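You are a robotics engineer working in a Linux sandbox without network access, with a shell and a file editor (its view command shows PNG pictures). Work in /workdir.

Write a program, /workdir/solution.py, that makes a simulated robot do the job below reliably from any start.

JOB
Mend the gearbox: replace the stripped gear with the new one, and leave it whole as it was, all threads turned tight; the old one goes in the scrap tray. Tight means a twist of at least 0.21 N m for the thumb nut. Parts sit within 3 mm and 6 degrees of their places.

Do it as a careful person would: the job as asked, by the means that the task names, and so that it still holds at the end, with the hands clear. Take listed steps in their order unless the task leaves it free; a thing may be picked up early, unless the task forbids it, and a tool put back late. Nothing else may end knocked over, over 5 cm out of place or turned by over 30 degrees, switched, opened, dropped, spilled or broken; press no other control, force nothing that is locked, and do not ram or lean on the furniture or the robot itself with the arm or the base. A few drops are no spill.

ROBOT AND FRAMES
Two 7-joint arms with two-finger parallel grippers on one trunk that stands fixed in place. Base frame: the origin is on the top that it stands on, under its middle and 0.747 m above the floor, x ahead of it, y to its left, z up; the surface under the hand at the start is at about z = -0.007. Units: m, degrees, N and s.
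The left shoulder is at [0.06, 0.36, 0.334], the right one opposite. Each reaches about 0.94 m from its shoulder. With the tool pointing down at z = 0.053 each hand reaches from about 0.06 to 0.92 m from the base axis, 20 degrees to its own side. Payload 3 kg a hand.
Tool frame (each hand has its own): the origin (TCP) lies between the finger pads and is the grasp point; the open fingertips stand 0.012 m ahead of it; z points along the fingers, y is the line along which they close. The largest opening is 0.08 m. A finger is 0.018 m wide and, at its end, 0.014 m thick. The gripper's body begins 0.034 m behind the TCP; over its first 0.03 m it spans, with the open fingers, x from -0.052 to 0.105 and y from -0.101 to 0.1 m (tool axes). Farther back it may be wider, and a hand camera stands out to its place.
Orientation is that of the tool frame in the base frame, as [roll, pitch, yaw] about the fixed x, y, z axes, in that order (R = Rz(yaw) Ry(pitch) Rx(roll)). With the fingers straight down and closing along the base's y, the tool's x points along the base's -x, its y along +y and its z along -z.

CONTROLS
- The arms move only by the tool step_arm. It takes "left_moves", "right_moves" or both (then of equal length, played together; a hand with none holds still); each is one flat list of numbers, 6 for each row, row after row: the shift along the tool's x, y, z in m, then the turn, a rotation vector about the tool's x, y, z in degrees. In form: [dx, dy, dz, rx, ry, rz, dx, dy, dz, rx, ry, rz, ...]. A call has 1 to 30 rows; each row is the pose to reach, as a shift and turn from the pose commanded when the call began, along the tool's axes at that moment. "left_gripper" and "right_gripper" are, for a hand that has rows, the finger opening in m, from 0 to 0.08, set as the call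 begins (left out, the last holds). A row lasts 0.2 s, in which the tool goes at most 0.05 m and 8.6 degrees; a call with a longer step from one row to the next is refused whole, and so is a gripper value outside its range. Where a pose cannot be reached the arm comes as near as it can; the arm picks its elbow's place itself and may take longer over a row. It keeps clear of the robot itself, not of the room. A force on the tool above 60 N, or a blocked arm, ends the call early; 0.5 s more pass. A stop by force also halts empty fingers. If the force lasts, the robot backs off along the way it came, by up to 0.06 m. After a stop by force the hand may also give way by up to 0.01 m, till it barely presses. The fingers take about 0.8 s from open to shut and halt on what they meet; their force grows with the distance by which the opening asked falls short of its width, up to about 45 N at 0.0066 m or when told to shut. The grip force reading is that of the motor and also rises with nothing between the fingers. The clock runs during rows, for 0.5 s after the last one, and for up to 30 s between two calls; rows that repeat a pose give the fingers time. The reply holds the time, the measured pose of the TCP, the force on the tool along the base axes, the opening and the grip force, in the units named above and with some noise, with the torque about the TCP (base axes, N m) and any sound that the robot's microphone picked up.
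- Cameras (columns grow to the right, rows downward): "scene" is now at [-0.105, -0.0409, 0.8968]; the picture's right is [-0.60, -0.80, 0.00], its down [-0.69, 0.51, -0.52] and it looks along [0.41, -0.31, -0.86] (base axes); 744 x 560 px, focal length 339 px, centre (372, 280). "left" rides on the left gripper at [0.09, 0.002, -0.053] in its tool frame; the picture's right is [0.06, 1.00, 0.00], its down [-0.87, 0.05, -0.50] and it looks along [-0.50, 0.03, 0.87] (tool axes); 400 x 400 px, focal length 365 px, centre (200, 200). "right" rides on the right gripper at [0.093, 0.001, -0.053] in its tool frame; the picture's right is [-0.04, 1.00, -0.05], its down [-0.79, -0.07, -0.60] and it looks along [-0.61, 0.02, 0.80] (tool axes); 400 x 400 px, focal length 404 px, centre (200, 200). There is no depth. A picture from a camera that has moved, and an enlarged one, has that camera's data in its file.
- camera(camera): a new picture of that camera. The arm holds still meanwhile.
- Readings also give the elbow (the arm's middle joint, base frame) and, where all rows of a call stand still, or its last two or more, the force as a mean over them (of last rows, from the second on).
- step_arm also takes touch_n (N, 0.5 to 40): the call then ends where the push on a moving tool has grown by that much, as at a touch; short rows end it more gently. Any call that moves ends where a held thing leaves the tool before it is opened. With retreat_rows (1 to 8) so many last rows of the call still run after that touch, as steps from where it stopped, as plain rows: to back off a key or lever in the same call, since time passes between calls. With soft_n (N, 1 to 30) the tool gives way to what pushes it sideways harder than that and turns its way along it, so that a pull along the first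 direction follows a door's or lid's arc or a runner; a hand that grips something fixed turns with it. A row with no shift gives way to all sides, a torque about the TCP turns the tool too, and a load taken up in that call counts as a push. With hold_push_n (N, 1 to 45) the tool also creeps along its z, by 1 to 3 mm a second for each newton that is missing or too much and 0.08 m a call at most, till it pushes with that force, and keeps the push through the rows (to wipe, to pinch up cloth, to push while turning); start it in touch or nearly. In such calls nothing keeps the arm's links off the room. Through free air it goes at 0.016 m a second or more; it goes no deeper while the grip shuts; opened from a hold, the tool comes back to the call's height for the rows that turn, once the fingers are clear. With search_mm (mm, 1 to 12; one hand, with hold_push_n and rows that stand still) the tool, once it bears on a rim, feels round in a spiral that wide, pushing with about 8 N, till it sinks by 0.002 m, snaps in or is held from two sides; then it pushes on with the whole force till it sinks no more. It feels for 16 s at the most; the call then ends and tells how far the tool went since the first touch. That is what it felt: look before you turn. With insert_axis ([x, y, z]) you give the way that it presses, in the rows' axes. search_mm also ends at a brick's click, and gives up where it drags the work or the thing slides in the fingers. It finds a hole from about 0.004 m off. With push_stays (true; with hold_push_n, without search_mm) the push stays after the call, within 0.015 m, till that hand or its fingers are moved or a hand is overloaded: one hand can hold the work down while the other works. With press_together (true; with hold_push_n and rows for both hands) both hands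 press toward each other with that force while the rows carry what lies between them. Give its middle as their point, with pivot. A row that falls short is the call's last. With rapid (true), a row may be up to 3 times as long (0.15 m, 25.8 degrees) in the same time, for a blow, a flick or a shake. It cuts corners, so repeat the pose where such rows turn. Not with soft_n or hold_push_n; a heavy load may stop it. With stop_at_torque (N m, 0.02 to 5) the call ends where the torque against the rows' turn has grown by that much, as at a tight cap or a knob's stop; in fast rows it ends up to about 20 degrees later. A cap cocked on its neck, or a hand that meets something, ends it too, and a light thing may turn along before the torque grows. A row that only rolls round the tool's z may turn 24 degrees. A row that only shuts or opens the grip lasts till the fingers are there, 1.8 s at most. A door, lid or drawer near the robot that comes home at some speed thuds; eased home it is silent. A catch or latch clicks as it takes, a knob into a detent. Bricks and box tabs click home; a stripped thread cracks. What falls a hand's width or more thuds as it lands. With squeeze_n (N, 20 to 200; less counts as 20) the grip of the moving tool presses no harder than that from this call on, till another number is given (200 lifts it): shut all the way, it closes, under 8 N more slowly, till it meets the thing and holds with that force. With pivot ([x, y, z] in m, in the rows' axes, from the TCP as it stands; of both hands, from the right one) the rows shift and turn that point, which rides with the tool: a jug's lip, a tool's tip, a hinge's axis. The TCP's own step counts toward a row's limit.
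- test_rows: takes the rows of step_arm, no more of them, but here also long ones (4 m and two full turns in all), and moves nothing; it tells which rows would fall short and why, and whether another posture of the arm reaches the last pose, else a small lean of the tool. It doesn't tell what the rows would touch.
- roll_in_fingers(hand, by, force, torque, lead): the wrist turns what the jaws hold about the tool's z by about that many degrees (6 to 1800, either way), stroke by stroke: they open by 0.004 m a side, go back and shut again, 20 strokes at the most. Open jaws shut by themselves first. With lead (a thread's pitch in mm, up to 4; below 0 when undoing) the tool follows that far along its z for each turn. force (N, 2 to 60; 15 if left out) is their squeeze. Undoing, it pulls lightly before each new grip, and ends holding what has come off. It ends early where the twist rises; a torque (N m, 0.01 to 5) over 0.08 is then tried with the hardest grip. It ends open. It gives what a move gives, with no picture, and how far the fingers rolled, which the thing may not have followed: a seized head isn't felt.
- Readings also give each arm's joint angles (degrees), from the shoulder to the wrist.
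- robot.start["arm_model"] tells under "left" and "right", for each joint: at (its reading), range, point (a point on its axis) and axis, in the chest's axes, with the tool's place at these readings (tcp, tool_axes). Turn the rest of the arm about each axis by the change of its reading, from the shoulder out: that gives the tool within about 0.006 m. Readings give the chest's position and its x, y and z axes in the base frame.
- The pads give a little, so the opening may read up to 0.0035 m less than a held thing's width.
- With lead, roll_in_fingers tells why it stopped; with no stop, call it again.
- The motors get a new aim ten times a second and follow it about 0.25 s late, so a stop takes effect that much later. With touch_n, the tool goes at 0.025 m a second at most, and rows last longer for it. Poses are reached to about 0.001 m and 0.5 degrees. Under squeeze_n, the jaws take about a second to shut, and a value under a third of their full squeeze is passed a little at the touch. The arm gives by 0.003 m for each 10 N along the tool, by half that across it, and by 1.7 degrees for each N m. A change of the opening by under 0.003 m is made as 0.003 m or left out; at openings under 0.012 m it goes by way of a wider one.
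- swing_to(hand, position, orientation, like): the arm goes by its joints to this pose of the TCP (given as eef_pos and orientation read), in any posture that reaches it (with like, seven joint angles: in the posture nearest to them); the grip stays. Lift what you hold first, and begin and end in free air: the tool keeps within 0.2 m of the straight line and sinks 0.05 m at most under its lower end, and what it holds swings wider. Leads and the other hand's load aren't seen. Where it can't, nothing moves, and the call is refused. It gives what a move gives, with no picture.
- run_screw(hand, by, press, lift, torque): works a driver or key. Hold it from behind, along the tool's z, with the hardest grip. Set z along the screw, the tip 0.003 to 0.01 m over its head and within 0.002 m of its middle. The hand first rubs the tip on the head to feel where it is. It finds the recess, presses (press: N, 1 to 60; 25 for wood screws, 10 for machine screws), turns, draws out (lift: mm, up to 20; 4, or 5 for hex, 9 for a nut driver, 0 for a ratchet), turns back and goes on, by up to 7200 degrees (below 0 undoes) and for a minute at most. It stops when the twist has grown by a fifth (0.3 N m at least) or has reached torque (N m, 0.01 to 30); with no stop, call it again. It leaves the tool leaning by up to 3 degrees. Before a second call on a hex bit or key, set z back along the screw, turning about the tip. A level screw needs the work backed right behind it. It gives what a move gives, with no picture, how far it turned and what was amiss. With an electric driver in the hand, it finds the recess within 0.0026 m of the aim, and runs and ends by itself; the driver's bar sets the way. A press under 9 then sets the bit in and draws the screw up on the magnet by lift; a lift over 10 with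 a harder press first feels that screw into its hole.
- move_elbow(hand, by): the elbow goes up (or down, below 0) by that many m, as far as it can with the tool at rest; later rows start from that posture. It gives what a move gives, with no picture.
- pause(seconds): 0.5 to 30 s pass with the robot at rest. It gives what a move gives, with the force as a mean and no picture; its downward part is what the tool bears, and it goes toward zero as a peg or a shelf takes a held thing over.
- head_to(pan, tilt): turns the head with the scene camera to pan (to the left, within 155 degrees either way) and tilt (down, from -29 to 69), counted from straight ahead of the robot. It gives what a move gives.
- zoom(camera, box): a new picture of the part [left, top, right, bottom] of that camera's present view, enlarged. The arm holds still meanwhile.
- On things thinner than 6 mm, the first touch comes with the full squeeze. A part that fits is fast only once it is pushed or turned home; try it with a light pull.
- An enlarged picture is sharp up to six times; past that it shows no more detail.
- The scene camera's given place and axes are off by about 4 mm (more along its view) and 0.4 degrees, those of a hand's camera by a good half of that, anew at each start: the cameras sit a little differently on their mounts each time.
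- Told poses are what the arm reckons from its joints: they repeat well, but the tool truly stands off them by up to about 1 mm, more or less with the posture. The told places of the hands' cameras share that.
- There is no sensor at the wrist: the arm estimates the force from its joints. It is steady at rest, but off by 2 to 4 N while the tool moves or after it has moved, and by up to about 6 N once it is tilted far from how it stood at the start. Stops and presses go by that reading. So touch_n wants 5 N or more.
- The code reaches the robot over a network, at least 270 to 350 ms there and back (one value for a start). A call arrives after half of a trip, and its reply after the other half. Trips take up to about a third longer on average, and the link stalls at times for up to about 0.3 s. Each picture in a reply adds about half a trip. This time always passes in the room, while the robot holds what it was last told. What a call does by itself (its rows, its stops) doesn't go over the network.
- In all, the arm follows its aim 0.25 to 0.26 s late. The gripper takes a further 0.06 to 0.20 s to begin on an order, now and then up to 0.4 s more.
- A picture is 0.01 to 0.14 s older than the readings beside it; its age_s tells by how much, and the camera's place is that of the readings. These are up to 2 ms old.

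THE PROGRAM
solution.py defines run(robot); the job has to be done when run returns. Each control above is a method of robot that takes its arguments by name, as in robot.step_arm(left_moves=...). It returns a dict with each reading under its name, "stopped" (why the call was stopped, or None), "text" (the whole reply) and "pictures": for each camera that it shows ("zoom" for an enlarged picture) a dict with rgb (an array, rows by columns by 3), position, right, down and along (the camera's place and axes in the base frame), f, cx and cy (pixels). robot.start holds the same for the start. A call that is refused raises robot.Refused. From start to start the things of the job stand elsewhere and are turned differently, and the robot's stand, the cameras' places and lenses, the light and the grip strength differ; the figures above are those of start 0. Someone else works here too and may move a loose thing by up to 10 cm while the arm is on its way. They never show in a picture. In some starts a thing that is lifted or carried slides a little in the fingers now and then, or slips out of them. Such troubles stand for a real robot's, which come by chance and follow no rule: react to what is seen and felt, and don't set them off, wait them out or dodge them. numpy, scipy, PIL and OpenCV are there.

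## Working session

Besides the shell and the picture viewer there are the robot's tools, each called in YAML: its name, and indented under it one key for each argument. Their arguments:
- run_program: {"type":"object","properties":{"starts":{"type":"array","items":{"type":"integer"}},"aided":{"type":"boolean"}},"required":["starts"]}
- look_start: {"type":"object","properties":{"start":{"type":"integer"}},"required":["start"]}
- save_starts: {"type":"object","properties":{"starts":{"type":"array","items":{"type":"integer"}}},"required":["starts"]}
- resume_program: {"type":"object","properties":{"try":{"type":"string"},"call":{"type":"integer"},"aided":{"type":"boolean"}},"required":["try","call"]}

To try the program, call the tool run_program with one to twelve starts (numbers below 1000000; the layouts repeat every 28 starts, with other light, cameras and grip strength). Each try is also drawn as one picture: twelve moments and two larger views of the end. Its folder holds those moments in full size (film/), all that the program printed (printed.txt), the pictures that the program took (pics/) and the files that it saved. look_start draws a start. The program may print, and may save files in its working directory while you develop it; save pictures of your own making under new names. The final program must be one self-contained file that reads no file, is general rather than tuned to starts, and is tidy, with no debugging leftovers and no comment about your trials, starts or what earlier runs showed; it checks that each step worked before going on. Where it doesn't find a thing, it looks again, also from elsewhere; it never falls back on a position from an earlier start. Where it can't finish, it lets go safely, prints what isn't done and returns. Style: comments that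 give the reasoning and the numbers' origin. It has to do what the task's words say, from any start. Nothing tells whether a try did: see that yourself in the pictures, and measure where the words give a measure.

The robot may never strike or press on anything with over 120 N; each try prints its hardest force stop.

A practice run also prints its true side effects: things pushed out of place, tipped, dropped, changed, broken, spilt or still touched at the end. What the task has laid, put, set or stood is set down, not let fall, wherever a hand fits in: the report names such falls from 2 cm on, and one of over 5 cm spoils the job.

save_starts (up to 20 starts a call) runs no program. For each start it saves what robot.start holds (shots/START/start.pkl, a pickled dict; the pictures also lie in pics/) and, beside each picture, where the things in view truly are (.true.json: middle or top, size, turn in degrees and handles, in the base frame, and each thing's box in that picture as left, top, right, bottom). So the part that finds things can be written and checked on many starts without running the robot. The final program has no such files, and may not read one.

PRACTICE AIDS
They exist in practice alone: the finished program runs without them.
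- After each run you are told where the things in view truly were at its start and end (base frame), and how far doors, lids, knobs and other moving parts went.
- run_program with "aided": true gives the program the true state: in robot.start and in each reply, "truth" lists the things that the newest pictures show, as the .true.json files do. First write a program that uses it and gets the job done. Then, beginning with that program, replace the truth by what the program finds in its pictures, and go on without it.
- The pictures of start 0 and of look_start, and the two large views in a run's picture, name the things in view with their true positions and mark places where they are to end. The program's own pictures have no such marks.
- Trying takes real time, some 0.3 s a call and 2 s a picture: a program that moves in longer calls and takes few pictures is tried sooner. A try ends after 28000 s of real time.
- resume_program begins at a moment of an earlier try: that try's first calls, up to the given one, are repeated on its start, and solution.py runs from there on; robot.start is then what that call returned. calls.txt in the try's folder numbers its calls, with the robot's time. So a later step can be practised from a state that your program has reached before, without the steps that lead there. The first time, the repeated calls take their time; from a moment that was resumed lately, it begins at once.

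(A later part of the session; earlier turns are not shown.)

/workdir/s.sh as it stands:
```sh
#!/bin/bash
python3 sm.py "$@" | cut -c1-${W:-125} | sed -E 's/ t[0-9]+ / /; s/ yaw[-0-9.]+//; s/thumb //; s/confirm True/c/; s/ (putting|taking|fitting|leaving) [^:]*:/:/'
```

```bash
cd /workdir && sed -n 1,430p src/job.py
```

```text
# ---------------------------------------------------------------- the job

class Mender(Handler):

    TIGHT = 0.21  # N m, as the job asks
    LEAD = 0.00075  # of the studs' thread in half a turn, give or take a fifth
    PRESSES = (9, 16, 23, 30)  # N, down on a nut; with more, the pads slide off it
    THREAD_END = NUT_SEAT + 0.009  # where a loose nut's underside rests on the stud's point

    def __init__(self, robot):
        super().__init__(robot)
        self.home = None  # where the gearbox was found
        self.berth = None  # where the hand last had room to work on it
        self.strokes = 0  # the most half turns that a nut took to come off
        self.press = self.PRESSES[0]  # what it last took to hold the gearbox still

    # ---- getting to know the place

    def scene_view(self, **box):
        reply = self.robot.zoom(camera="scene", **box) if box else self.robot.camera(camera="scene")
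        view = View(reply["pictures"]["zoom" if box else "scene"])
        for arm in self.arms:
            cover_arm(view, arm)
        return view

    def survey_views(self, found):
        """Views of the table: the head's first, then the hands' of what the shoulders hide,
        and of the rest of their reach for as long as a thing is missing."""
        wide = self.scene_view()
        self.table.find_top(wide)
        self.table.find_leaflets(wide)
        self.table.cover_leaflets(wide)
        self.table.note(wide)
        size = np.array(wide.open.shape[::-1])
        half = size * 3 // 16  # enlarged so far, a gear's teeth show
        for y in (-0.53, 0, 0.53):
            middle = np.clip(wide.pixels(np.array([0.33, y, 0])).astype(int), half, size - half)
            yield self.scene_view(box=np.r_[middle - half, middle + half].tolist())
        for radius, azimuths in ((0.33, (-60, -15, 30)), (0.56, (-45, -10, 25, 60)), (0.24, (-85, -40, 10, 70))):
            for self.arm in self.arms:
                for azimuth in azimuths:
                    point = self.arm.place(azimuth * self.arm.inward, radius, self.table.z)
                    beside = radius == 0.33 and self.box.pose and length(point - self.box.pose.p) < 0.4
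                    if self.table.top[self.table.index(point)] and (beside or len(found) < 3):
                        view = self.look_at(point, 0.48, tilts=(30,))
                        if view:
                            yield view
                if self.arm.p[2] < 0.55:
                    self.arm.tuck(15 * self.arm.inward)

    def survey(self):
        for arm in sorted(self.arms, key=lambda arm: -arm.p[1] * arm.inward):
            arm.tuck(15 * arm.inward)
        self.robot.head_to(pan=0, tilt=62)
        self.table, found = Table(), {}
        things = {thing.name: thing for thing in (self.box, self.new_gear, self.tray)}
        for view in self.survey_views(found):
            self.table.cover_leaflets(view)
            self.table.note(view)
            for name, (score, pose) in spot_things(self.table, view).items():
                if score > found.get(name, 0.33 if name == "new gear" else 0.42):
                    found[name], things[name].pose = score, pose
        for name, thing in things.items():
            if name not in found:
                raise Trouble(f"the {name} is nowhere to be seen")
            self.table.bare |= self.table.patch(thing.hull(), 0.025)

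    def choose_arm(self):
        """One arm does all; the other stands aside."""
        costs = []
        for self.arm in self.arms:
            goal, cost = self.box.pose, 0.0
            if not self.workable(goal, self.heights(self.box)):
                able = all(self.side_stances(None))
                goal = able and self.work_place()
                if not goal:
                    goal, cost = able and self.work_place(self.new_gear), 0.2
                cost += length(goal.xy - self.box.pose.xy) if goal else 2.0
            for stance in self.side_stances(None):
                cost += 0.002 * abs(stance[2]) + max(self.arm.radius(stance[0]) - 0.6, 0) * 3 if stance else 3.0
            costs.append(cost)
        self.arm, idle = [self.arms[i] for i in np.argsort(costs)]
        idle.tuck((-20 if idle.radius(self.box.pose.p) < 0.55 else 15) * idle.inward)

    @contextmanager
    def box_at(self, pose):
        """For planning: things as they would be with the gearbox there, or gone."""
        poses = {thing: thing.pose for thing in self.loose_things()}
        self.move_box(pose)
        yield
        for thing, pose in poses.items():
            thing.pose = pose

    def side_stances(self, box, *ignored):
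        """How the hand would get at the loose parts and the tray."""
        with self.box_at(box):
            parts = [part for part in self.loose_things() if part in self.parts and part not in ignored]
            return [self.grasp(part) for part in parts] + [self.tray_stance(self.TILTS)]

    def riders(self):
        """The parts that have fallen on the gearbox."""
        return [thing for thing in self.loose_things() if thing.bottom(thing.pose) > self.table.z + 0.02]

    def move_box(self, pose):
        old = self.box.pose
        for thing in self.riders() if pose else ():
            p = pose.p + pose.R @ old.R.T @ (thing.pose.p - old.p)
            thing.pose = thing.pose.moved(p, yaw=thing.pose.yaw + pose.yaw - old.yaw)
        self.box.pose = pose

    def drawing(self, *shown):
        """The gearbox as it now is. Parts whose turn is unsure only hide edges."""
        shape = Shape().add(HOUSING)
        for part in self.parts:
            if part.fitted:
                shape.add(part.shape, *part.seat, drawn=part in shown)
        return shape

    def redraw_box(self):
        self.box.shape = self.drawing(self.bridge)

    def find_box(self):
        """The gearbox may have swung about a nut that was turned. If both its ends are
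        elsewhere, someone else has moved it, and that isn't mine to undo."""
        before = self.box.pose
        self.find(self.box)
        if min(self.shifts(before, self.box.pose)) > 0.02:
            self.home = self.home.moved(self.home.xy + self.box.pose.xy - before.xy)

    def box_views(self):
        for end, distance, roll, tilt in ((-1, 0.13, -120, 0), (1, 0.13, -90, 0), (0, 0.33, -60, 35), (0, 0.17, -60, 35),
                                          (-1, 0.14, 0, 40), (1, 0.14, 0, 40), (0, 0.28, 0, 40), (1, 0.3, 60, 35),
                                          (-1, 0.13, 90, 0), (1, 0.13, 90, 0), (0, 0.33, 150, 0)):
            point = self.box.pose.on(end * STUD_X, NUT_SEAT).p
            headings = [self.arm.heading_for(point, roll * self.arm.sense + by) for by in (0, 25, -25)]
            yield self.look_at(point, distance, headings, sorted(range(0, 61, 10), key=lambda t: abs(t - tilt)))

    def measure_box(self):
        """Looks at the gearbox from all sides, near and far. An error in the camera's mount
        goes with the hand while the gearbox stays, which tells the two apart."""
        box, arm = self.box, self.arm
        self.find(box)
        gaze = arm.R @ arm.gaze
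        views = [view for view in self.box_views() if view]
        if not views:
            raise Trouble("the hand can't get a look at the gearbox")
        doubt, shape, fits = doubts(0.005, 3, z=0.004, size=0.04), self.drawing(self.bridge, *self.nuts), []
        # Along its view the camera may be off by more than the edges lie apart, and with it the
        # first find, which the gearbox's unknown size has shifted too. So the fit has many starts.
        for shift, by_size in product(np.linspace(-0.012, 0.012, 5), (-0.007, 0, 0.007)):
            pose, mount = box.pose.moved(box.pose.p + (shift + by_size) * gaze), np.r_[shift * arm.gaze, 0, 0, 0]
            for reach in (0.008, 0.003):
                pose = fit(shape, pose, views, doubt, reach, mount)
            fits.append((likeness(shape, pose, views), pose, list(mount)))
        _, pose, arm.mount[:] = max(fits)
        self.redraw_box()
        pose = fit(box.shape, pose, views, doubt, 0.002, arm.mount)
        score, pose = best_fit(box.shape, turned(pose, (0, 180)), views, doubt, 0.002)  # the arrow tells the ends apart
        if score < 1.2 * self.SURE:
            arm.mount[:] = 0
            raise Trouble("the views of the gearbox don't agree")
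        box.pose, self.table.z, self.leeway = pose, pose.z, {}
        for thing in (self.tray, self.new_gear):
            thing.pose = thing.pose._replace(z=pose.z)
        self.new_gear.pose = self.new_gear.pose._replace(size=pose.size)
        for nut in self.nuts:
            nut.pose = nut.pose or self.seat(nut)
        for view in views:
            self.table.cover_leaflets(view)
            self.table.note(view)

    # ---- walking the gearbox to where the hand can turn its nuts, and back

    def along_box(self, part, box, heights):
        """The stance that takes the bridge or the gear at its seat, or None."""
        p = self.grip_point(part, box.on(*part.seat), 0)
        askew = (0,) if part is self.bridge else (0, 20, -20, 40, -40)  # the fingers pass the step gear
        for heading in sorted((box.yaw + end + angle for end in (0, 180) for angle in askew),
                              key=lambda heading: abs(self.arm.roll_for(p, heading) - self.arm.mid_roll)):
            if self.allows(heights, OPEN_HAND, p, heading, 0):
                return p, heading, 0
        return None

    def workable(self, box, heights, margin=0.0):
        for nut in self.nuts:
            p = self.grip_point(nut, box.on(*nut.seat), 0)
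            rolls = self.arm.mid_roll + np.linspace(-115, 115, 11)
            if not (0.321 + margin < self.arm.radius(p) < 0.7 - margin and all(
                    self.allows(heights, OPEN_HAND, p, self.arm.heading_for(p, roll), 0) for roll in rolls)):
                return False
        return all(self.along_box(part, box, heights) for part in (self.bridge, self.old_gear))

    def in_reach(self):
        """Whether the hand can work on the gearbox. The margins allow for a nudge of 1 cm."""
        if self.workable(self.box.pose, self.heights(self.box)):
            self.berth = self.box.pose
        return self.berth is not None and self.off_by(self.box.pose, self.berth) < 0.01

    def nut_stance(self, nut, box, heading, tilt, heights):
        """The stance that takes a nut on its stud, or the bare stud; None if there is no room."""
        p = self.grip_point(nut, box.on(*nut.seat), tilt) + nut.fitted * nut.slack * UP
        x, y, z = ((OPEN_HAND @ tool_axes(heading, tilt).T + p - box.p) @ box.R / box.size).T
        on_bridge = np.any((abs(x) < 0.095) & (abs(y) < 0.018) & (z < NUT_SEAT))
        return (p, heading, tilt) if not on_bridge and self.allows(heights, OPEN_HAND, p, heading, tilt) else None

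    def lead(self, box, nut, goal, heights, room, share=1.0):
        """Plans to lead one end of the gearbox, by its nut, straight to where that end is
        at the goal, or a share of that way. The other end trails, and the hand turns along, so
        that the nut isn't twisted. Gives the gearbox's last pose and the hand's stances, or None."""
        half = np.sign(nut.seat[0]) * 0.095
        front, back, target = box.on(half, 0).xy, box.on(-half, 0).xy, goal.on(half, 0).xy
        poses = []
        for front in np.linspace(front, front + share * (target - front), int(length(target - front) / 0.008) + 2):
            way = (front - back) / length(front - back) * abs(half) * box.size
            back = front - 2 * way
            poses.append(box.moved(front - way, yaw=bearing(way / half)))
        gaps = [room[self.table.index(pose.to_base(FOOTPRINT))].min() for pose in poses + [goal]]
        if min(gaps) < min(0.015, gaps[0] - 0.005, gaps[-1] - 0.005):
            return None
        for tilt, heading in product(self.TILTS, self.headings(front)):
            def stance(pose):
                return self.nut_stance(nut, pose, heading + pose.yaw - poses[-1].yaw, tilt, heights)
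            if all(map(stance, poses[-1:] + poses)):
                return poses[-1], [stance(pose) for pose in poses]
        return None

    def ends_in_turn(self, box, goal):
        """The nuts in the order to try them: pulling is steadier than pushing."""
        def merit(nut):
            way = goal.on(*nut.seat).xy - box.on(*nut.seat).xy
            return length(way) + 0.5 * np.sign(nut.seat[0]) * way @ unit(box.yaw)
        return sorted(self.nuts, key=merit, reverse=True)

    def next_lead(self, box, goal, heights, room):
        """The first of at most two leads that bring the gearbox to the goal, or None."""
        nuts = self.ends_in_turn(box, goal)
        for nut, other in (nuts, nuts[::-1]):
            plan = self.lead(box, nut, goal, heights, room)
            if plan and (self.off_by(plan[0], goal) < 0.008 or self.lead(plan[0], other, goal, heights, room)):
                return nut, plan[1]
        return None

    def any_lead(self, box, goal, heights, room):
        """A lead that at least brings the gearbox nearer, or None."""
        for share, nut in product((1, 0.85, 0.6, 0.3), self.ends_in_turn(box, goal)):
            plan = self.lead(box, nut, goal, heights, room, share)
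            if plan and sum(self.shifts(plan[0], goal)) < sum(self.shifts(box, goal)) - 0.005:
                return nut, plan[1]
        return None

    def shifts(self, box, goal):
        return [length(box.on(*nut.seat).xy - goal.on(*nut.seat).xy) for nut in self.nuts]

    def off_by(self, box, goal):
        return max(self.shifts(box, goal))

    def floor_plan(self, *ignored):
        """The heights without the gearbox, and each cell's distance from the nearest thing."""
        heights = self.heights(self.box, *self.riders(), *ignored)
        free = self.table.top & (heights <= self.table.z)
        return heights, (ndimage.distance_transform_edt(free) - ndimage.distance_transform_edt(~free)) * self.table.CELL

    def places(self, suits, spacing, turns, *ignored):
        """Poses of the gearbox that suit, and can be reached and left again; the nearest first."""
        box = self.box.pose
        heights, room = self.floor_plan(*ignored)
        goals = [(length(spot - box.xy) + 0.001 * abs(angle), box.moved(spot, yaw=box.yaw + angle))
                 for spot in grid(box.xy, 0.36, spacing)
                 if 0.32 < self.arm.radius(spot) < 0.68 and room[self.table.index(spot)] > 0.055
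                 for angle in np.linspace(-80, 80, turns)]
        goals = (goal for _, goal in sorted(goals) if room[self.table.index(goal.to_base(FOOTPRINT))].min() > 0.02)
        return (goal for goal in islice(filter(suits, goals), 150)
                if self.next_lead(box, goal, heights, room) and self.next_lead(goal, self.home or box, heights, room))

    def work_place(self, *ignored):
        """The nearest pose in which the gearbox can be worked on and blocks nothing, or None."""
        wider = ndimage.maximum_filter(self.floor_plan(*ignored)[0], 5)  # a walk ends up to 1 cm off
        blocked = self.side_stances(None, *ignored).count(None)  # by other things than the gearbox
        goals = self.places(lambda goal: self.workable(goal, wider, 0.012), 0.015, 17, *ignored)
        return next((goal for goal in goals if self.side_stances(goal, *ignored).count(None) == blocked), None)

    def walk(self, goal, there):
        """The gearbox weighs nearly what a hand may carry, so it is walked like a cupboard:
        one end at a time, just clear of the table."""
        arm = self.arm
        for _ in range(9):
            way = self.box.pose, goal, *self.floor_plan()
            plan = not there() and (self.next_lead(*way) or self.any_lead(*way))
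            if not plan:
                return
            nut, stances = plan
            p, heading, tilt = stances[0]
            self.go(p + 0.035 * UP, heading, tilt, grip=0.05)
            self.reach_down(p)
            if nut.fitted:
                self.close_on(nut)
            else:
                arm.jaws(0)
            nut.tight = False  # the gearbox's drag may turn it back
            lift = 0.006 * UP  # of which the arm's give takes 4 mm
            arm.line(p + lift, step=0.002)
            arm.play([(q + lift, tool_axes(heading, tilt)) for q, heading, tilt in stances])
            arm.line(at(arm.aim_p, p[2]), step=0.002)
            arm.jaws(0.05)
            yaw = self.box.pose.yaw + wrap(arm.stance()[1] - heading)
            self.move_box(self.box.pose.moved(arm.p[:2], yaw=yaw).on(-nut.seat[0], 0))
            self.rise(0.04)
            self.find(self.box)

    def make_room(self):
        self.berth = None
        self.choose_arm()
        self.measure_box()
        self.home = self.home or self.box.pose
        self.bring_in_reach()

    def bring_in_reach(self):
        if self.in_reach():
            return
        if self.held:
            raise Trouble("the gearbox is no longer where the hand can work on it")
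        self.look_round(self.box)
        goal = self.work_place()
        if not goal:
            goal = not self.new_gear.fitted and self.work_place(self.new_gear)
            if not goal:
                raise Trouble("there is no place where the hand can turn the nuts")
            self.pick(self.new_gear)
            self.park(self.table.patch(np.r_[self.box.hull(), self.box.hull(goal)], 0.03))
        self.walk(goal, self.in_reach)
        self.measure_box()
        if not self.in_reach():
            raise Trouble("the hand has no room to turn the nuts")

    def set_free(self, part):
        """Takes other parts, and then the gearbox, away from a part that lies against them."""
        def free(box):
            with self.box_at(box):
                return self.grasp(part, bold=True)

        if part.fell or part not in self.loose_things():
            return
        around = self.table.patch(part.hull(), 0.07)
        for other in (*self.nuts, self.new_gear, self.bridge):
            near = other is not part and other in self.loose_things() and np.any(around & self.table.patch(other.hull()))
            if near and not free(self.box.pose) and self.grasp(other, bold=True):
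                self.pick(other)
                self.park(around)
        if not free(self.box.pose) and free(None):
            berth = self.box.pose
            self.walk(next(self.places(lambda goal: self.off_by(goal, berth) > 0.03 and free(goal), 0.04, 5), self.home),
                      lambda: free(self.box.pose))
            self.pick(part)
            self.park(self.table.patch(self.box.hull(berth), 0.03))

    def put_back(self):
        self.find_box()
        self.home = self.home._replace(z=self.box.pose.z, size=self.box.pose.size)
        self.walk(self.home, lambda: self.off_by(self.box.pose, self.home) < 0.003)

    # ---- nuts

    def over_nut(self, nut, roll):
        """Brings the open jaws round a nut on its stud."""
        self.find_box()
        self.bring_in_reach()
        nut.pose = self.seat(nut).on(0, nut.slack)
        p = self.grip_point(nut, nut.pose, 0)
        self.go(p + 0.03 * UP, self.arm.heading_for(p, roll), 0, grip=self.grip_opening(nut))
        self.reach_down(p)

    def roll_to(self, roll):
        """The turn, in whole eighths, that brings the hand nearest to this roll."""
        p, heading, _ = self.arm.stance()
        return 45 * round((roll - self.arm.roll_for(p, heading)) / 45)

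    def wind_back(self, nut, roll, z):
        """Opens the jaws and turns them round the nut, ready for the next stroke."""
        arm = self.arm
        arm.spin(self.roll_to(arm.mid_roll + roll), grip=self.grip_width(nut) + 0.01, z=z)
        p, (_, lean, wring, *_) = arm.aim_p, abs(arm.reading("joint angles"))
        if lean > 3:
            arm.ease()
        elif wring > 20:  # while the upper arm stands upright, its posture can't be changed
            self.rise(0.06)
            arm.ease()
            self.reach_down(p)

    def find_flats(self, nut):
        """To the pads the nut's rim has eight flats, 2 mm narrower than its corners and good
        for twice the twist. Three widths, 15 degrees apart, tell where they are."""
        arm, wide = self.arm, self.grip_width(nut) + 0.01
        widths = []
        for angle in (-15, 15, 15):
            arm.spin(angle, grip=wide)
            self.close_on(nut)
            widths.append(arm.opening)
        corner = bearing(widths @ unit(np.array([-120, 0, 120]))) / 8
        arm.spin(wrap(corner + 22.5, 45) - 15, grip=wide)

    def comes_up(self):
        """A light pull: the arm gives by 3 mm at 10 N, so a nut on its thread stays behind, or
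        else comes with half the gearbox's weight."""
        arm = self.arm
        start = arm.p[2]
        arm.line(at(arm.aim_p, start + 0.003), step=0.002)
        return arm.p[2] > start + 0.0018 and arm.reading("ft_force")[2] > -4.5

    def twist(self, nut, angle, press=PRESSES[0], step=5, limit=2.0):
        """Grips a nut, turns it clockwise and lets go. Tells the twist that it took, or None if
        the fingers slid down it. The gearbox stands loose, and on a smooth table it turns
        sooner than a tight nut, so it is pressed down meanwhile."""
        arm = self.arm
        p, heading, tilt = arm.stance()
        tilt = round(tilt)
        # The arm gives by 0.4 mm a newton, and swerves outward by a third of that.
        low = p - 0.0004 * press * at(unit(arm.azimuth(p)) / 3, 1)
        poses = [(q, tool_axes(heading, tilt)) for q in np.linspace(p, low, 2 + press // 20)[1:]]
        angles = np.linspace(0, angle, int(abs(angle) / step) + 2)[1:]
        poses += [(low, tool_axes(heading - by, tilt)) for by in angles]
        stopped = arm.play([(p, arm.aim_R)] + poses, grip=0, stop_at_torque=limit)
        if stopped and "torque" not in stopped:
            raise Trouble(f"the hand was {stopped}")
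        strained = arm.reading("ft_torque")[2]
        held = abs(arm.opening - self.grip_width(nut)) < 0.005 and arm.p[2] > p[2] - 0.0025
        arm.line(at(p, arm.p[2]))
        arm.jaws(self.grip_width(nut) + 0.01)
        twist = limit if stopped else strained - arm.reading("ft_torque")[2]  # the reading's zero drifts
```

```bash
cd /workdir && sed -n 431,840p src/job.py
```

```text
        if stopped or length(arm.p - p) > 0.0015:
            p += arm.R[:, 1] * (arm.R[:, 1] @ (arm.p - p))  # this way the jaws have centred the hand
            arm.line(arm.aim_p + 0.002 * UP)
            arm.resync(1.0)
            arm.line(p, tool_axes(arm.stance()[1], tilt))
        return twist if held else None

    def swing(self, nut):
        """How far the gearbox is seen to have turned along with the nut between the jaws."""
        box, x = self.box.pose, nut.seat[0]
        guesses = [pose.on(-x, 0) for pose in turned(box.on(x, 0), range(-56, 29, 4))]
        score, seen = best_fit(self.box.shape, guesses, [self.picture()], doubts(0.002, 3), 0.003)
        swing = wrap(seen.yaw - box.yaw)
        return swing if score > 0.9 * self.SURE and abs(swing) > 5 else 0.0  # so close a view may be 2 degrees off

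    def break_free(self, nut):
        """Loosens a nut by a flick, which the gearbox's mass resists too. A second flick,
        without pressing, proves that it runs."""
        def sticks(press):
            self.twist(nut, -22.5, press, step=24)
            if swing := self.swing(nut):
                self.twist(nut, swing, 0, step=3)
            return swing

        if all(sticks(press) or sticks(0) for press in self.PRESSES + self.PRESSES[2:]):
            raise Trouble("the thumb nut does not break free")

    def unscrew(self, nut):
        arm = self.arm
        self.over_nut(nut, arm.mid_roll - 90)
        self.find_flats(nut)
        self.break_free(nut)
        seated = self.grip_point(nut, self.seat(nut), 0)[2]
        end = (self.THREAD_END - NUT_SEAT) * nut.pose.size
        for stroke in range(1, 25):
            nut.slack = min(nut.slack + 1.2 * self.LEAD, end)  # it may have sat short of tight
            arm.spin(self.roll_to(arm.mid_roll + 90), grip=0, z=seated + nut.slack)
            if abs(arm.opening - self.grip_width(nut)) > 0.005:
                raise Trouble("the jaws lost the thumb nut")
            z = arm.p[2]
            if nut.slack > 0.4 * end and self.comes_up():
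                nut.pose = nut.pose.moved(at(arm.p, self.seat(nut).z + end + arm.p[2] - z))
                self.strokes = max(self.strokes, stroke)
                return
            self.wind_back(nut, -90, seated + nut.slack)
        raise Trouble("the thumb nut does not come off")

    def start_nut(self, nut):
        """Sets a nut on its stud and turns it till the thread has it; only then may the jaws open."""
        arm = self.arm
        self.bring_in_reach()
        self.pick_upright(nut)
        p = self.seat(nut).p
        self.offer(nut, STUD_TOP, arm.heading_for(p, arm.mid_roll + 110))
        for attempt in range(4):
            arm.line(at(arm.aim_p, arm.p[2] - self.height_over(self.THREAD_END) - 0.005), step=0.002, touch_n=6)
            if attempt or self.height_over(self.THREAD_END) > 0.0015:
                self.feel_for_hole()
            arm.spin(-220, step=12, z=arm.p[2] - 0.002)
            self.check_grip()
            if not self.comes_up():
                nut.fitted, nut.slack, self.held = True, self.THREAD_END - NUT_SEAT - 2 * self.LEAD, None
                arm.jaws(self.grip_opening(nut))
                self.rise(0.03)
                return self.redraw_box()
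            arm.spin(220)
        raise Trouble("the thumb nut does not catch its thread")

    def draw_tight(self, nut, bears=True):
        """Turns a nut on by degrees till the twist proves it tight, pressing harder while that
        stays low. One that isn't known to bear is left as soon as it seems to run free."""
        twists, excess, press, most = [], 0.0, self.press, self.PRESSES[-1]
        for _ in range(12):
            twist = self.twist(nut, 2.5, press)
            if twist is None:
                press = most = max(press - 7, 0)
                continue
            twists.append(twist)
            # A reading scatters by 0.1 N m, so what they show above the mark has to add up to four times that.
            excess = max(excess + twist - self.TIGHT, 0.0)
            if excess >= 0.4:
                self.press = press
                return True
            if not bears and np.mean(twists) < 0.13:  # a running nut takes 0.04 N m
                return False
            if twist < self.TIGHT + 0.12:
                press = min(press + 7, most)
        return len(twists) > 5 and np.mean(twists[-6:]) > self.TIGHT + 0.04

    def make_fast(self, nut, bears=True):
        """Draws a nut tight and leaves it. A gearbox that has turned along is turned back by the nut,
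        unpressed; a little too far, as the nut then has to be proved again."""
        if not self.draw_tight(nut, bears):
            return False
        nut.tight, nut.slack = True, 0.0
        if (swing := self.swing(nut)) < -7:
            self.twist(nut, swing - 5, 0, step=3)
            nut.tight = self.draw_tight(nut)
        heading = self.arm.stance()[1]
        self.rise(0.04)
        self.find_box()
        nut.flats = heading - self.box.pose.yaw
        return True

    def run_down(self, nut, free_strokes=0):
        """Turns a nut down its thread till it is tight on the bridge: briskly as far as it is
        sure to run free, then in parts so small that the gearbox can't swing far."""
        arm = self.arm
        self.over_nut(nut, arm.mid_roll + 90)
        seated = self.grip_point(nut, self.seat(nut), 0)[2]
        for _ in range(free_strokes):
            nut.slack = max(nut.slack - self.LEAD, 0)
            stopped = arm.spin(-180, grip=0, z=seated + nut.slack, stop_at_torque=0.45)
            self.wind_back(nut, 90, seated + nut.slack)
            if stopped:
                break
        self.find_flats(nut)
        slides = 0
        for _ in range(140):
            if self.roll_to(arm.mid_roll - 80) >= 0:
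                nut.slack = max(nut.slack - self.LEAD, 0)
                self.wind_back(nut, 90, seated + nut.slack)
            twist = self.twist(nut, 22.5, limit=0.25)
            swung = bool(self.swing(nut))
            if (swung or twist is None or twist > 0.17) and self.make_fast(nut, swung):
                return
            slides += twist is None
            if swung or slides > 3:
                break
        raise Trouble("the thumb nut does not come down tight")

    def put_nut_on(self, nut):
        if nut.fitted:
            self.run_down(nut)
        else:
            self.start_nut(nut)
            self.run_down(nut, self.strokes - 4)  # the start took over one, and the last one off was partly idle
        height = self.height_on_seat(nut)
        if height is None or height > 0.0025:
            raise Trouble("the thumb nut is not down on the bridge")
        if height < -0.0025:  # its rim is 5 mm lower then
            self.lay_aside(nut)
            nut.fell = True
            raise Trouble("the thumb nut was upside down")

    def tighten(self, nut):
        """Draws a nut tight again. So little a turn can also be made with a tilted hand,
        wherever the gearbox stands, if need be off the nut's flats."""
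        box, heights = self.box.pose, self.heights(self.box)
        headings = sorted(box.yaw + nut.flats + np.arange(0, 360, 45),
                          key=lambda heading: abs(self.arm.roll_for(self.seat(nut).p, heading)))
        sweeps = [(0, 10, -10, -20)] + [(askew, askew - 6) for askew in (0, 8, -8, 15, -15, 22)]
        for sweep, tilt, heading in product(sweeps, self.TILTS, headings):
            stances = [self.nut_stance(nut, box, heading + angle, tilt, heights) for angle in sweep]
            if all(stances):
                p, heading, tilt = stances[0]
                self.go(p + 0.035 * UP, heading, tilt, grip=self.grip_opening(nut))
                self.reach_down(p)
                if not self.make_fast(nut):
                    self.rise(0.04)
                    self.run_down(nut)
                return
        raise Trouble("the hand has no room to tighten the thumb nut")

    def finish(self):
        """Leading the gearbox may loosen a nut, and tightening a nut may turn the gearbox."""
        self.put_back()
        for nut in self.nuts:
            if not nut.tight:
                self.tighten(nut)
        if not all(nut.tight for nut in self.nuts):
            raise Trouble("a thumb nut does not get tight")
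        if self.off_by(self.box.pose, self.home) > 0.03:
            raise Trouble("the gearbox is not back in its place")

    # ---- parts off and on

    def seat_stance(self, part):
        stance = self.along_box(part, self.box.pose, self.heights(self.box))
        if stance is None:
            self.berth = None
            raise Trouble(f"the hand has no room at the {part.name}'s seat")
        return stance

    def lift_off(self, part):
        """Takes a part off the gearbox, straight up over the studs."""
        arm = self.arm
        if part in self.nuts:
            self.unscrew(part)
        else:
            self.find_box()
            self.bring_in_reach()
            part.pose = self.seat(part)
            p, heading, tilt = self.seat_stance(part)
            self.go(p + 0.03 * UP, heading, tilt, grip=self.grip_opening(part))
            self.reach_down(p)
            self.close_on(part)
        self.take_hold(part)
        start, clear = arm.aim_p, arm.aim_p + (0.006 - self.height_over(STUD_TOP)) * UP
        for _ in range(4):
            if not arm.line(clear, step=0.004, touch_n=10) or arm.opening < self.held_width - 0.006:
                if arm.reading("ft_force")[2] < -6:  # the gearbox hangs on it
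                    break
                part.fitted = False
                self.redraw_box()
                return self.check_grip()
            self.wiggle(2)
        arm.line(start, step=0.002)
        raise Trouble(f"the {part.name} is stuck")

    def lay_aside(self, part):
        if part.fitted:
            self.lift_off(part)
        elif self.held is not part:
            self.pick(part)
        self.park()

    def tray_stance(self, tilts):
        """The stance that stands a gear in the tray: in the middle, or up to 12 mm from it."""
        heights, points = self.heights(self.old_gear), hand_points(0.034)
        floor = self.tray.pose.on(0, TRAY_FLOOR)._replace(size=self.new_gear.pose.size)
        for tilt, shift, heading in product(tilts, [np.zeros(2), *circle(0.012, 0, 8)], self.headings(floor.p)):
            stance = self.grip_point(self.old_gear, floor.moved(floor.xy + shift), tilt), heading, tilt
            if self.allows(heights, points, *stance):
                return stance
        return None

    def scrap(self, gear):
        if gear.fitted:
            self.lift_off(gear)
        for _ in range(5):
            self.find(self.tray)
            stance = self.held and self.tray_stance([self.level_tilt()])
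            if stance:
                p, heading, tilt = stance
                floor = at(p, self.tray.pose.on(0, TRAY_FLOOR).z)
                self.follow_slide(self.picture(of_load=True))
                if self.set_down(*self.stance_for(floor, heading, tilt)):
                    gear.pose = gear.pose._replace(z=floor[2])
                    self.find(self.tray)
                    self.find(gear)
                    inside = self.tray.pose.R.T @ (gear.pose.p - self.tray.pose.p)
                    if abs(inside).max() < 0.028 and gear.pose.lean < 15:
                        return
                continue
            # A tray close to the shoulder takes a tilted hand, and so a new grip on the gear.
            if self.held:
                self.park()
            stance = self.tray_stance(self.TILTS)
            if stance is None:
                raise Trouble("the hand can't get at the tray")
            self.pick(gear, [tilt for tilt in self.TILTS if self.tray_stance([tilt - 2]) and self.tray_stance([tilt + 2])]
                      or [stance[2]])
        raise Trouble("the stripped gear does not get into the tray")

    def height_over(self, z):
        """How far the held part's underside is above this height of the gearbox's drawing."""
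        return self.held_pose(self.hold).z - self.box.pose.on(0, z).z

    def offer(self, part, entry, heading):
        """Holds a part just above what it goes on, lined up by a last look at both."""
        def stance(z):
            tilt, turn_by = self.level_tilt(), 0.0
            if part not in self.nuts:
                yaw = bearing(tool_axes(heading, tilt) @ self.hold.R[:, 0])
                turn_by = wrap(self.box.pose.yaw - yaw, part.period)
            return self.stance_for(self.box.pose.on(part.seat[0], z).p, heading + turn_by, tilt)

        for _ in range(3):
            self.go(*stance(STUD_TOP + 0.025))
            view = self.picture(of_load=True)
            self.follow_slide(view)
            view.cover(part.hull(self.held_pose(self.hold)))
            seen = fit(self.box.shape, self.box.pose, [view], doubts(0.002, 1))
            if likeness(self.box.shape, seen, [view]) > 0.7 * self.SURE and self.off_by(seen, self.box.pose) < 0.002:
                break
            self.find_box()
            self.bring_in_reach()
        if abs(self.level_tilt()) > 12:
            raise Trouble(f"the {part.name} has tipped in the fingers")
        self.go(*stance(entry + 0.004))

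    def feel_for_hole(self):
        self.arm.play([(self.arm.aim_p, self.arm.aim_R)] * 2, hold_push_n=8, search_mm=3)

    def wiggle(self, angle, sink=0.0):
        p, R = self.arm.aim_p - sink * UP, self.arm.aim_R
        self.arm.play([(p, R @ turn("z", angle * share / 3)) for share in (1, 2, 3, 2, 1, 0, -1, -2, -3, -2, -1, 0)])

    def put_on(self, part):
        """Slides the new gear or the bridge down to its seat."""
        arm, seat = self.arm, part.seat[1]
        if part.fitted:
            self.lift_off(part)
        self.bring_in_reach()
        self.pick_upright(part)
        self.offer(part, STUD_TOP if part is self.bridge else SHAFT_TOP, self.seat_stance(part)[1])
        for attempt in range(7):
            arm.line(at(arm.aim_p, arm.p[2] - self.height_over(seat) - 0.004), step=0.002, touch_n=6 + attempt)
            self.check_grip()
            gap = self.height_over(seat)
            if gap < 0.003:  # whatever it may catch on is 7 mm or more above the seat
                break
            if part is self.new_gear and gap < 0.014:
                self.wiggle(TOOTH * 0.6, sink=0.002)  # tooth on tooth
            elif attempt % 2:
                self.wiggle(1.5, sink=0.002)
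            else:
                self.feel_for_hole()
        else:
            raise Trouble(f"the {part.name} does not go down to its seat")
        self.let_go()
        part.fitted = True
        self.redraw_box()
        height = self.height_on_seat(part)
        if height is None or height > 0.0025:
            raise Trouble(f"the {part.name} is not seen on its seat")

    def height_on_seat(self, part):
        """How far above its seat a part is seen from two sides; None if it isn't there."""
        self.find_box()
        seat = self.seat(part)
        point = seat.on(0, part.height).p
        views = [self.look_at(point, 0.12 + part.radius, tilts=tilts) for tilts in ((0, 15, 30), (40, 30, 50))]
        yaws = (0,) if part is self.bridge else np.arange(3) * part.period / 3
        guesses = [guess for z in np.arange(-0.004, 0.013, 0.004) for guess in turned(seat.on(0, z), yaws)]
        score, pose = best_fit(part.shape, guesses, [view for view in views if view] or [self.picture()],
                               doubts(0.002, 5, z=0.003), 0.003)
        return pose.z - seat.z if score > self.SURE and length(pose.xy - seat.xy) < 0.003 else None

    def take_stock(self, part):
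        """A part may have fallen back on its stud or shaft, or off it."""
        if part is not self.held and (part.fitted or part.fell):
            height = self.height_on_seat(part)
            if part.fitted:
                part.pose = self.seat(part)._replace(z=self.table.z)
            part.fitted, part.fell, part.slack = height is not None, height is None, max(height or 0.0, 0.0)
            self.redraw_box()

    # ---- the whole

    def get_clear(self):
        """After any trouble: the hand lets go, or lays down what it carries, and rises."""
        arm = self.arm
        if self.held and not self.held.fitted:
            if self.table.patch(self.box.hull())[self.table.index(arm.p)]:
                arm.line(arm.aim_p + max(0.01 - self.height_over(STUD_TOP), 0) * UP, step=0.004, touch_n=15)
            for _ in range(3):
                with suppress(Trouble):
                    self.check_grip()
                    if self.held:
                        self.park()
            if self.held:  # as a last resort, on whatever is below
                arm.line(at(arm.aim_p, self.table.z), step=0.0014, touch_n=6)
                self.let_go()
        elif arm.p[2] < 0.3:
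            self.held = None
            arm.jaws(max(arm.opening + 0.01, 0.03))
            self.rise(0.04)

    def attempt(self, name, step, *part):
        """Does a step; after a failure, makes sure of how things are and tries again."""
        troubles = (Trouble, self.robot.Refused)
        for failures in range(6):
            try:
                if failures and self.home:
                    if failures == 3:
                        self.measure_box()
                    self.find_box()
                    if part:
                        self.take_stock(*part)
                    with suppress(Trouble):
                        self.look_round(self.box, *part)
                    if part:
                        self.set_free(*part)
                    if failures > 1:
                        self.berth = None
                step(*part)
                return True
            except troubles as trouble:
                print(f"Trouble in {name}: {trouble}")
                with suppress(*troubles):
                    self.get_clear()
        return False

    def mend(self):
        first, second = self.nuts
        steps = [("finding the things", self.survey),
                 ("making room to work", self.make_room),
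                 ("taking the first nut off", self.lay_aside, first),
                 ("taking the second nut off", self.lay_aside, second),
                 ("taking the bridge off", self.lay_aside, self.bridge),
                 ("putting the stripped gear in the tray", self.scrap, self.old_gear),
                 ("fitting the new gear", self.put_on, self.new_gear),
                 ("fitting the bridge", self.put_on, self.bridge),
                 ("putting the first nut on", self.put_nut_on, first),
                 ("putting the second nut on", self.put_nut_on, second),
                 ("leaving the gearbox in its place, with its nuts tight", self.finish)]
        while steps and self.attempt(*steps[0]):
            del steps[0]
        if steps and self.home:
            self.attempt("putting the gearbox back", self.put_back)
        with suppress(self.robot.Refused):
            self.arm.tuck(15 * self.arm.inward)
        print("Not done: " + "; ".join(step[0] for step in steps) if steps else "The gearbox is mended.")


def run(robot):
    Mender(robot).mend()
```

```bash
cd /workdir && ./s.sh 032_start74 25; ./s.sh 032_start68 25; grep -n "force on the tool" runs/032_start74/trace.txt | grep -v "changed by as much" | cut -c1-60 | head -20; grep -n "force on the tool" runs/032_start68/trace.txt | grep -v "changed by as much" | cut -c1-60 | head
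```

```text
== 032_start74 f0 w0 p1 <21> <21> 
   40 finding the things: the right arm was stopped in row 9 (right hand): the arm was blocked; the commanded pose is n
   80 finding the things: the right arm was stopped in row 10 (right hand): the arm was blocked (hand on something out
   120 finding the things: the right arm was stopped in row 13 (right hand): the arm was blocked; the commanded pose i
   159 finding the things: the right arm was stopped in row 10 (right hand): the arm was blocked (hand on something ou
   201 REFUSED swing_to it found no way there; nothing moved
   202 REFUSED swing_to it found no way there; nothing moved
   203 REFUSED swing_to it found no way there; nothing moved
   215 REFUSED swing_to it found no way there; nothing moved
   349 DROP nut [0.3279,0.0778,0.1292]
   424 c 0.34 gearbox err[-0.9 -0.4 -0.1] lean0/0 z0
   428: the jaws did not close on the nut
   460 c 0.53 nut err[0.0 -0.2 -0.2] lean3/0 z78
   470 DROP nut [0.3851,-0.0702,0.1053]
   499 c 0.6 nut err[-0.4 0.3 0.8] lean2/0 z79
   508: the right arm was stopped in row 9 (right hand): the force on the tool passed its l
   523 c 0.38 gearbox err[-0.2 -0.3 -0.1] lean0/0 z0
   579 c 0.63 nut err[-0.1 0.2 0.6] lean2/0 z79
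   588: the right arm was stopped in row 10 (right hand): the force on the tool passed its 
   604 c 0.53 gearbox err[0.2 0.5 -0.4] lean0/0 z0
   635 c 0.47 nut err[0.2 -0.6 0.6] lean2/0 z79
   644: the right arm was stopped in row 9 (right hand): the force on the tool passed its l
   660 c 0.49 gearbox err[1.0 0.4 -0.4] lean0/0 z0
   690 c 0.49 nut err[-0.5 -0.4 0.6] lean3/0 z79
   699: the right arm was stopped in row 11 (right hand): the force on the tool passed its 
   726 Not done: taking the second nut off; taking the bridge off; putting the stripped gear in the tray; fitting the
  ! 20 40 90.8 step ['the right wrist leant on something, up to 86 N', 'stopped in row 9 (right hand): the arm
  ! 20 80 180.0 ste ['the right wrist leant on something, up to 106 N', 'hardest press of base, trunk or arm s
  ! 20 120 270.5 st ['the right wrist leant on something, up to 71 N', 'hardest press of base, trunk or arm so
== 032_start68 f2 w0 p6 <20> <20> S 1 (14)S 2 S 1 ...S 23 22 29 49 61 |30| ..S 10 ...S -2 (5)S 10 (7)S 30 42 41 |30| 54 79 |3
   146 DROP nut [0.3688,0.0097,0.1354]
   210: the right arm was stopped in row 10 (right hand): the force on the tool passed its li
   229 c 0.54 gearbox err[0.2 0.4 -0.6] lean0/0 z0
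   248 c 0.66 nut err[0.6 0.6 -0.6] lean0/0 z87
   257: the right arm was stopped in row 12 (right hand): the force on the tool passed its li
   273 c 0.42 gearbox err[-5.0 13.8 -0.6] lean0/0 z0
   388: the nut is nowhere to be seen
   427 c 0.39 nut err[-0.4 -0.3 -1.3] lean90/90 z37
   445 c 0.72 nut err[-0.2 -0.0 -0.2] lean1/0 z1
   635 DROP nut [0.4157,0.0103,0.0859]
   671 c 0.66 nut err[0.3 -0.3 -0.1] lean0/0 z2
  ! 8 208 439.0 st ['stopped in row 10 (right hand): the force on the tool passed its limit at 90 N (the read
  ! 8 212 444.1 st ['stopped in row 3 (right hand): the force on the tool passed its limit at 89 N (the readi
  ! 8 214 446.2 st ['stopped in row 3 (right hand): the force on the tool passed its limit at 112 N (the read
508:508 1150.3 step_arm {'right_moves':(10,[0.1328,0.0067,0.
510:510 1152.5 step_arm {'right_moves':(12,[0.0579,0.002,0.0
512:512 1154.8 step_arm {'right_moves':(8,[0.0636,0.0019,0.0
514:514 1157.0 step_arm {'right_moves':(26,[0.0653,0.0032,0.
588:588 1327.0 step_arm {'right_moves':(13,[-0.1224,0.1625,0
590:590 1329.3 step_arm {'right_moves':(5,[0.0125,0.0327,0.0
592:592 1331.8 step_arm {'right_moves':(6,[0.0143,0.0223,0.0
594:594 1335.2 step_arm {'right_moves':(16,[0.023,0.0145,0.0
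644:644 1450.1 step_arm {'right_moves':(11,[-0.0979,0.0916,0
646:646 1452.3 step_arm {'right_moves':(6,[-0.0304,0.0251,0.
648:648 1454.4 step_arm {'right_moves':(6,[-0.023,0.0249,0.0
650:650 1456.5 step_arm {'right_moves':(8,[-0.0157,0.0244,0.
699:699 1577.5 step_arm {'right_moves':(12,[0.048,0.1653,0.0
701:701 1579.7 step_arm {'right_moves':(6,[0.0188,0.03,0.049
703:703 1581.8 step_arm {'right_moves':(7,[-0.0107,0.0022,0.
705:705 1584.1 step_arm {'right_moves':(9,[-0.0034,-0.0006,0
208:208 439.0 step_arm {'right_moves':(10,[-0.0304,-0.1084,0
212:212 444.1 step_arm {'right_moves':(7,[-0.0017,0.009,0.05
214:214 446.2 step_arm {'right_moves':(16,[-0.0105,0.0058,0.
216:216 448.6 step_arm {'right_moves':(8,[-0.0183,-0.0013,0.
257:257 563.2 step_arm {'right_moves':(14,[0.1777,0.0805,0.0
259:259 565.4 step_arm {'right_moves':(11,[0.0267,-0.0151,0.
261:261 568.1 step_arm {'right_moves':(12,[0.0392,-0.0159,0.
263:263 570.6 step_arm {'right_moves':(6,[0.0312,0.0041,0.06
```

```bash
cd /workdir && cat drop.py src/hooks.py src/dev.py | cut -c1-200; cat sm.py | head -60
```

```text
_play = Arm.play
_drop = dict(n=0, rng=None)
def _dplay(self, poses, grip=None, **o):
    import inspect
    M = _state.get('me')
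    if _drop['rng'] is None: _drop['rng'] = np.random.default_rng(int(abs(self.robot.start['pictures']['scene']['position'][0]) * 1e6) + SEED)
    rng = _drop['rng']
    if M and M.held and inspect.stack()[1].function == 'follow' and len(poses) > 4 and _drop['n'] < 4 and rng.random() < {NUT: .4, GEAR: .5, BRIDGE: .2}[M.held.shape] and _drop.get(M.held, 0) < 1 + (M
        _drop['n'] += 1; _drop[M.held] = _drop.get(M.held, 0) + 1
        z = np.array([p[2] for p, R in poses[:-3]]); k = rng.choice(len(z), p=z ** 3 / (z ** 3).sum())
        _play(self, poses[:k]); _play(self, poses[k:k + 3], 0.08); log('DROP', M.held.name, self.p); _play(self, [(self.aim_p, self.aim_R)] * 3, 0)
        return 'dropping'
    return _play(self, poses, grip, **o)
Arm.play = _dplay
SEED = 0

def _err(thing, pose=None):
    pose = pose or thing.pose
    name = {'gearbox': 'housing', 'tray': 'scrap'}.get(thing.name, thing.name)
    t = T(name, pose.xy)
    if not t or 'foot_top_z' not in t: return '%s %s lean%.0f' % (thing.name, _fmt(list(pose[:4])), pose.lean)
    e = 1000 * (np.r_[pose.on(0, thing.height / 2).xy - t['centre'][:2], pose.on(0, thing.height / 2).z - t['centre'][2] if pose.lean > 3 else pose.z - t['foot_top_z'][0]])
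    return '%s err[%.1f %.1f %.1f] yaw%.1f lean%.0f/%s' % (thing.name, *e, wrap(pose.yaw - t.get('yaw', 0), thing.period), pose.lean, t.get('tilt'))
def _hook(cls, name, after):
    f = getattr(cls, name)
    def g(self, *a, **k):
        old = _state.get('tag'); _state['tag'] = name + ' ' + str(getattr(a[0], 'name', '') if a else ''); _state['me'] = self
        try: r = f(self, *a, **k)
        finally: _state['tag'] = old
        o = after(self, r, *a)
        if o is not None: log(name, *o)
        return r
    setattr(cls, name, g)
_bf = best_fit
def best_fit(*a):
    r = _bf(*a); _state['score'] = round(float(r[0]), 2); return r
_F = lambda s: [round(float(v), 1) for v in s.arm.reading('ft_force')]
_hook(Handler, 'find', lambda s, r, t, *a: None)
_hook(Handler, 'refine', lambda s, r, t, v: (r, _state['score'], _err(t)))
_hook(Handler, 'seek', lambda s, r, t, *a: r and (r[0][0], _err(t, r[0][1]), [(round(float(a), 2), round(b.lean)) for a, b in r[1:4]]) or None)
_sl = strict_likeness
def strict_likeness(*a):
    r = _sl(*a); _state['strict'] = round(float(r), 2); return r
_hook(Handler, 'confirm', lambda s, r, t, *a: (r, _state['strict'] if t in s.parts else _state['score'], _err(t), 'z%.0f' % (1000 * (t.bottom(t.pose) - s.table.z))))
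def _th(s, r, p): _state['h'] = s.hold.p; return (' see_hold', _state['score'], _err(p, s.held_pose(s.hold)))
_hook(Handler, 'take_hold', _th)
_hook(Handler, 'follow_slide', lambda s, r, v: (' see_hold', np.round(1000 * (s.hold.p - _state['h']), 1), _err(s.held, s.held_pose(s.hold))))
_hook(Handler, 'set_down', lambda s, r, p, h, t, *a: (r, p, t, *a))
_hook(Mender, 'choose_arm', lambda s, r: (s.arm.side, len(s.table.leaflets), _err(s.box), _err(s.new_gear), _err(s.tray)))
_hook(Mender, 'measure_box', lambda s, r: (_err(s.box), s.box.pose.size, T('housing') and T('housing').get('size'), s.arm.mount, [n.slack for n in s.nuts]))
_hook(Mender, 'work_place', lambda s, r, *a: (s.arm.side, len(a), r and np.array(r[:4]) - s.box.pose[:4]))
_hook(Mender, 'walk', lambda s, r, g, t: (s.off_by(s.box.pose, g),))
_hook(Mender, 'comes_up', lambda s, r: (r, round(1000 * (s.arm.p[2] - s.arm.aim_p[2]) + 3, 1), _F(s)))
_hook(Mender, 'twist', lambda s, r, n, *a: (r, a[0], a[1:], TS('thumb nut', s.arm.p), T('housing') and T('housing').get('yaw')))
_hook(Mender, 'swing', lambda s, r, n: (bool(r), r, _state['score'], T('housing') and T('housing').get('yaw'), s.box.pose.yaw))
_hook(Mender, 'offer', lambda s, r, p, *a: (_err(p, s.held_pose(s.hold)), 'aim', np.round(1000 * (s.held_pose(s.hold).xy - s.seat(p).xy), 1), _err(s.box)))
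_hook(Mender, 'feel_for_hole', lambda s, r: (s.held and s.height_over(s.held.seat[1]),))
_hook(Mender, 'wiggle', lambda s, r, *a: (s.held and s.height_over(s.held.seat[1]),))
_hook(Mender, 'height_on_seat', lambda s, r, p: ('sits', r, _state['score'], p.name, TS(p.name, s.seat(p).xy)))
_hook(Mender, 'draw_tight', lambda s, r, n, *a: (r, s.press))
_hook(Mender, 'finish', lambda s, r: [TS('thumb nut', s.seat(n).xy) for n in s.nuts] + [TS('housing')])
def print(*a):
    log('PRINT', *a)
    if not str(a[0]).startswith('Trouble'): builtins.print(str(a[0])[:60])
import builtins, pickle, time as _time
_f = open('log.txt', 'w')
_shots = open('shots.pkl', 'wb')
_state = {'n': 0, 'truth': [], 't': 0}
def _fmt(x):
    if isinstance(x, (float, np.floating)): return '%g' % round(x, 4 if abs(x) < 2 else 1)
    if isinstance(x, (np.ndarray, list, tuple)) and np.ndim(np.array(x, dtype=object)) > 0: return '[' + ','.join(_fmt(v) for v in x) + ']'
    return str(x)
def log(*a): builtins.print(_state['n'], 't%.0f' % _state['t'], *[_fmt(x) for x in a], file=_f, flush=True)
def T(name, near=None):
    c = [t for t in _state['truth'] if name in t['name'] and 'centre' in t]
    if not c: return None
    return c[0] if near is None else min(c, key=lambda t: np.linalg.norm(np.array(t['centre'][:len(near)]) - near))
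def TS(name, near=None):
    t = T(name, near)
    return 'T(none)' if t is None else ('T(%s %s y%s t%s)' % (name, t['centre'], t.get('yaw'), t.get('tilt'))).replace(', ', ',')
class Spy:
    def __init__(s, r):
        s._r = r; s.start = r.start; s.Refused = r.Refused; s._last = dict(r.start); _state['truth'] = r.start.get('truth', [])
        s._c = open('trace.txt', 'w')
    def __getattr__(s, name):
        def call(**k):
            try:
                r = getattr(s._r, name)(**k)
            except s.Refused as e:
                log('REFUSED', name, str(e)[:200]); raise
            _state['n'] += 1; _state['t'] = r.get('t', _state['t'])
            if 'truth' in r:
                names = {t['name'] for t in r['truth']}
                _state['truth'] = r['truth'] + [t for t in _state['truth'] if t['name'] not in names]
            s._last.update(r)
            h = 'left' if 'left_moves' in k or k.get('hand') == 'left' else 'right'
            brief = {a: ((np.round(b, 3).tolist() if isinstance(b, (float, list)) else b) if 'moves' not in a else (len(b) // 6, [round(x, 4) for x in b[-6:]])) for a, b in k.items()}
            extra = [l for l in r['text'].split('\n') if not l.startswith(('t:', 'left_', 'right_', 'left joints', 'right joints', 'chest', 'head', 'taken', 'stops so far'))]
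            builtins.print(_state['n'], _state['t'], name, str(brief).replace(' ', ''), *[str(r.get(h + x, '')).replace(' ', '') for x in ('_eef_pos', '_orientation', '_ft_force', '_ft_torque', '_open
            for c, p in r.get('pictures', {}).items():
                cam = k.get('camera', c)
                pickle.dump(dict(n=_state['n'], tag=_state.get('tag'), cam=cam, pic=p, truth=_state['truth'], p=s._last.get(cam + '_eef_pos'), o=s._last.get(cam + '_orientation'), opening=s._last.get(
            return r
        return call
import sys,glob,re
def tok(l):
    w=l.split()
    if len(w)<5: return ''
    if w[2]=='twist':
        if w[3]=='None': return 'N '
        if w[4]=='22.5': return '.' if float(w[3])<.17 else 'S ' if w[3]=='0.25' else 'o '
        if w[4]=='2.5': return '%d '%round(100*float(w[3]))
    if w[2]=='swing' and w[3]=='True': return '<%.0f> '%float(w[4])
    if w[2]=='draw_tight' and w[3]=='True': return '|%s| '%w[4]
    return ''
for d in sorted(glob.glob('runs/%s*'%sys.argv[1])):
    L=open(d+'/log.txt').read().split('\n'); print('==',d[5:],'f%d w%d p%d'%(sum('feel_for' in l for l in L),sum(' wiggle' in l for l in L),sum('set_down' in l for l in L)),re.sub(r'\.{4,}',lambda m:'(%d)'%len(m[0]),''.join(map(tok,L)))[:400])
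    n=0
    for l in L:
        if re.search('DROP|Trouble|Not done|REFUSED|Error|confirm True|set_down False|finish.* t180',l) and ' twist ' not in l and 'slipped' not in l:
            n+=1
            if n<int(sys.argv[2] if sys.argv[2:] else 7) or 'Not done' in l: print('  ',l.replace('PRINT ','').replace('Trouble in ','')[:120])
    F=[l for l in open(d+'/trace.txt') if re.search('passed its limit|blocked|crack',l)]
    for l in F[:3]: print('  !',len(F),l[:12],l[l.rfind("['"):][:90].strip())
```

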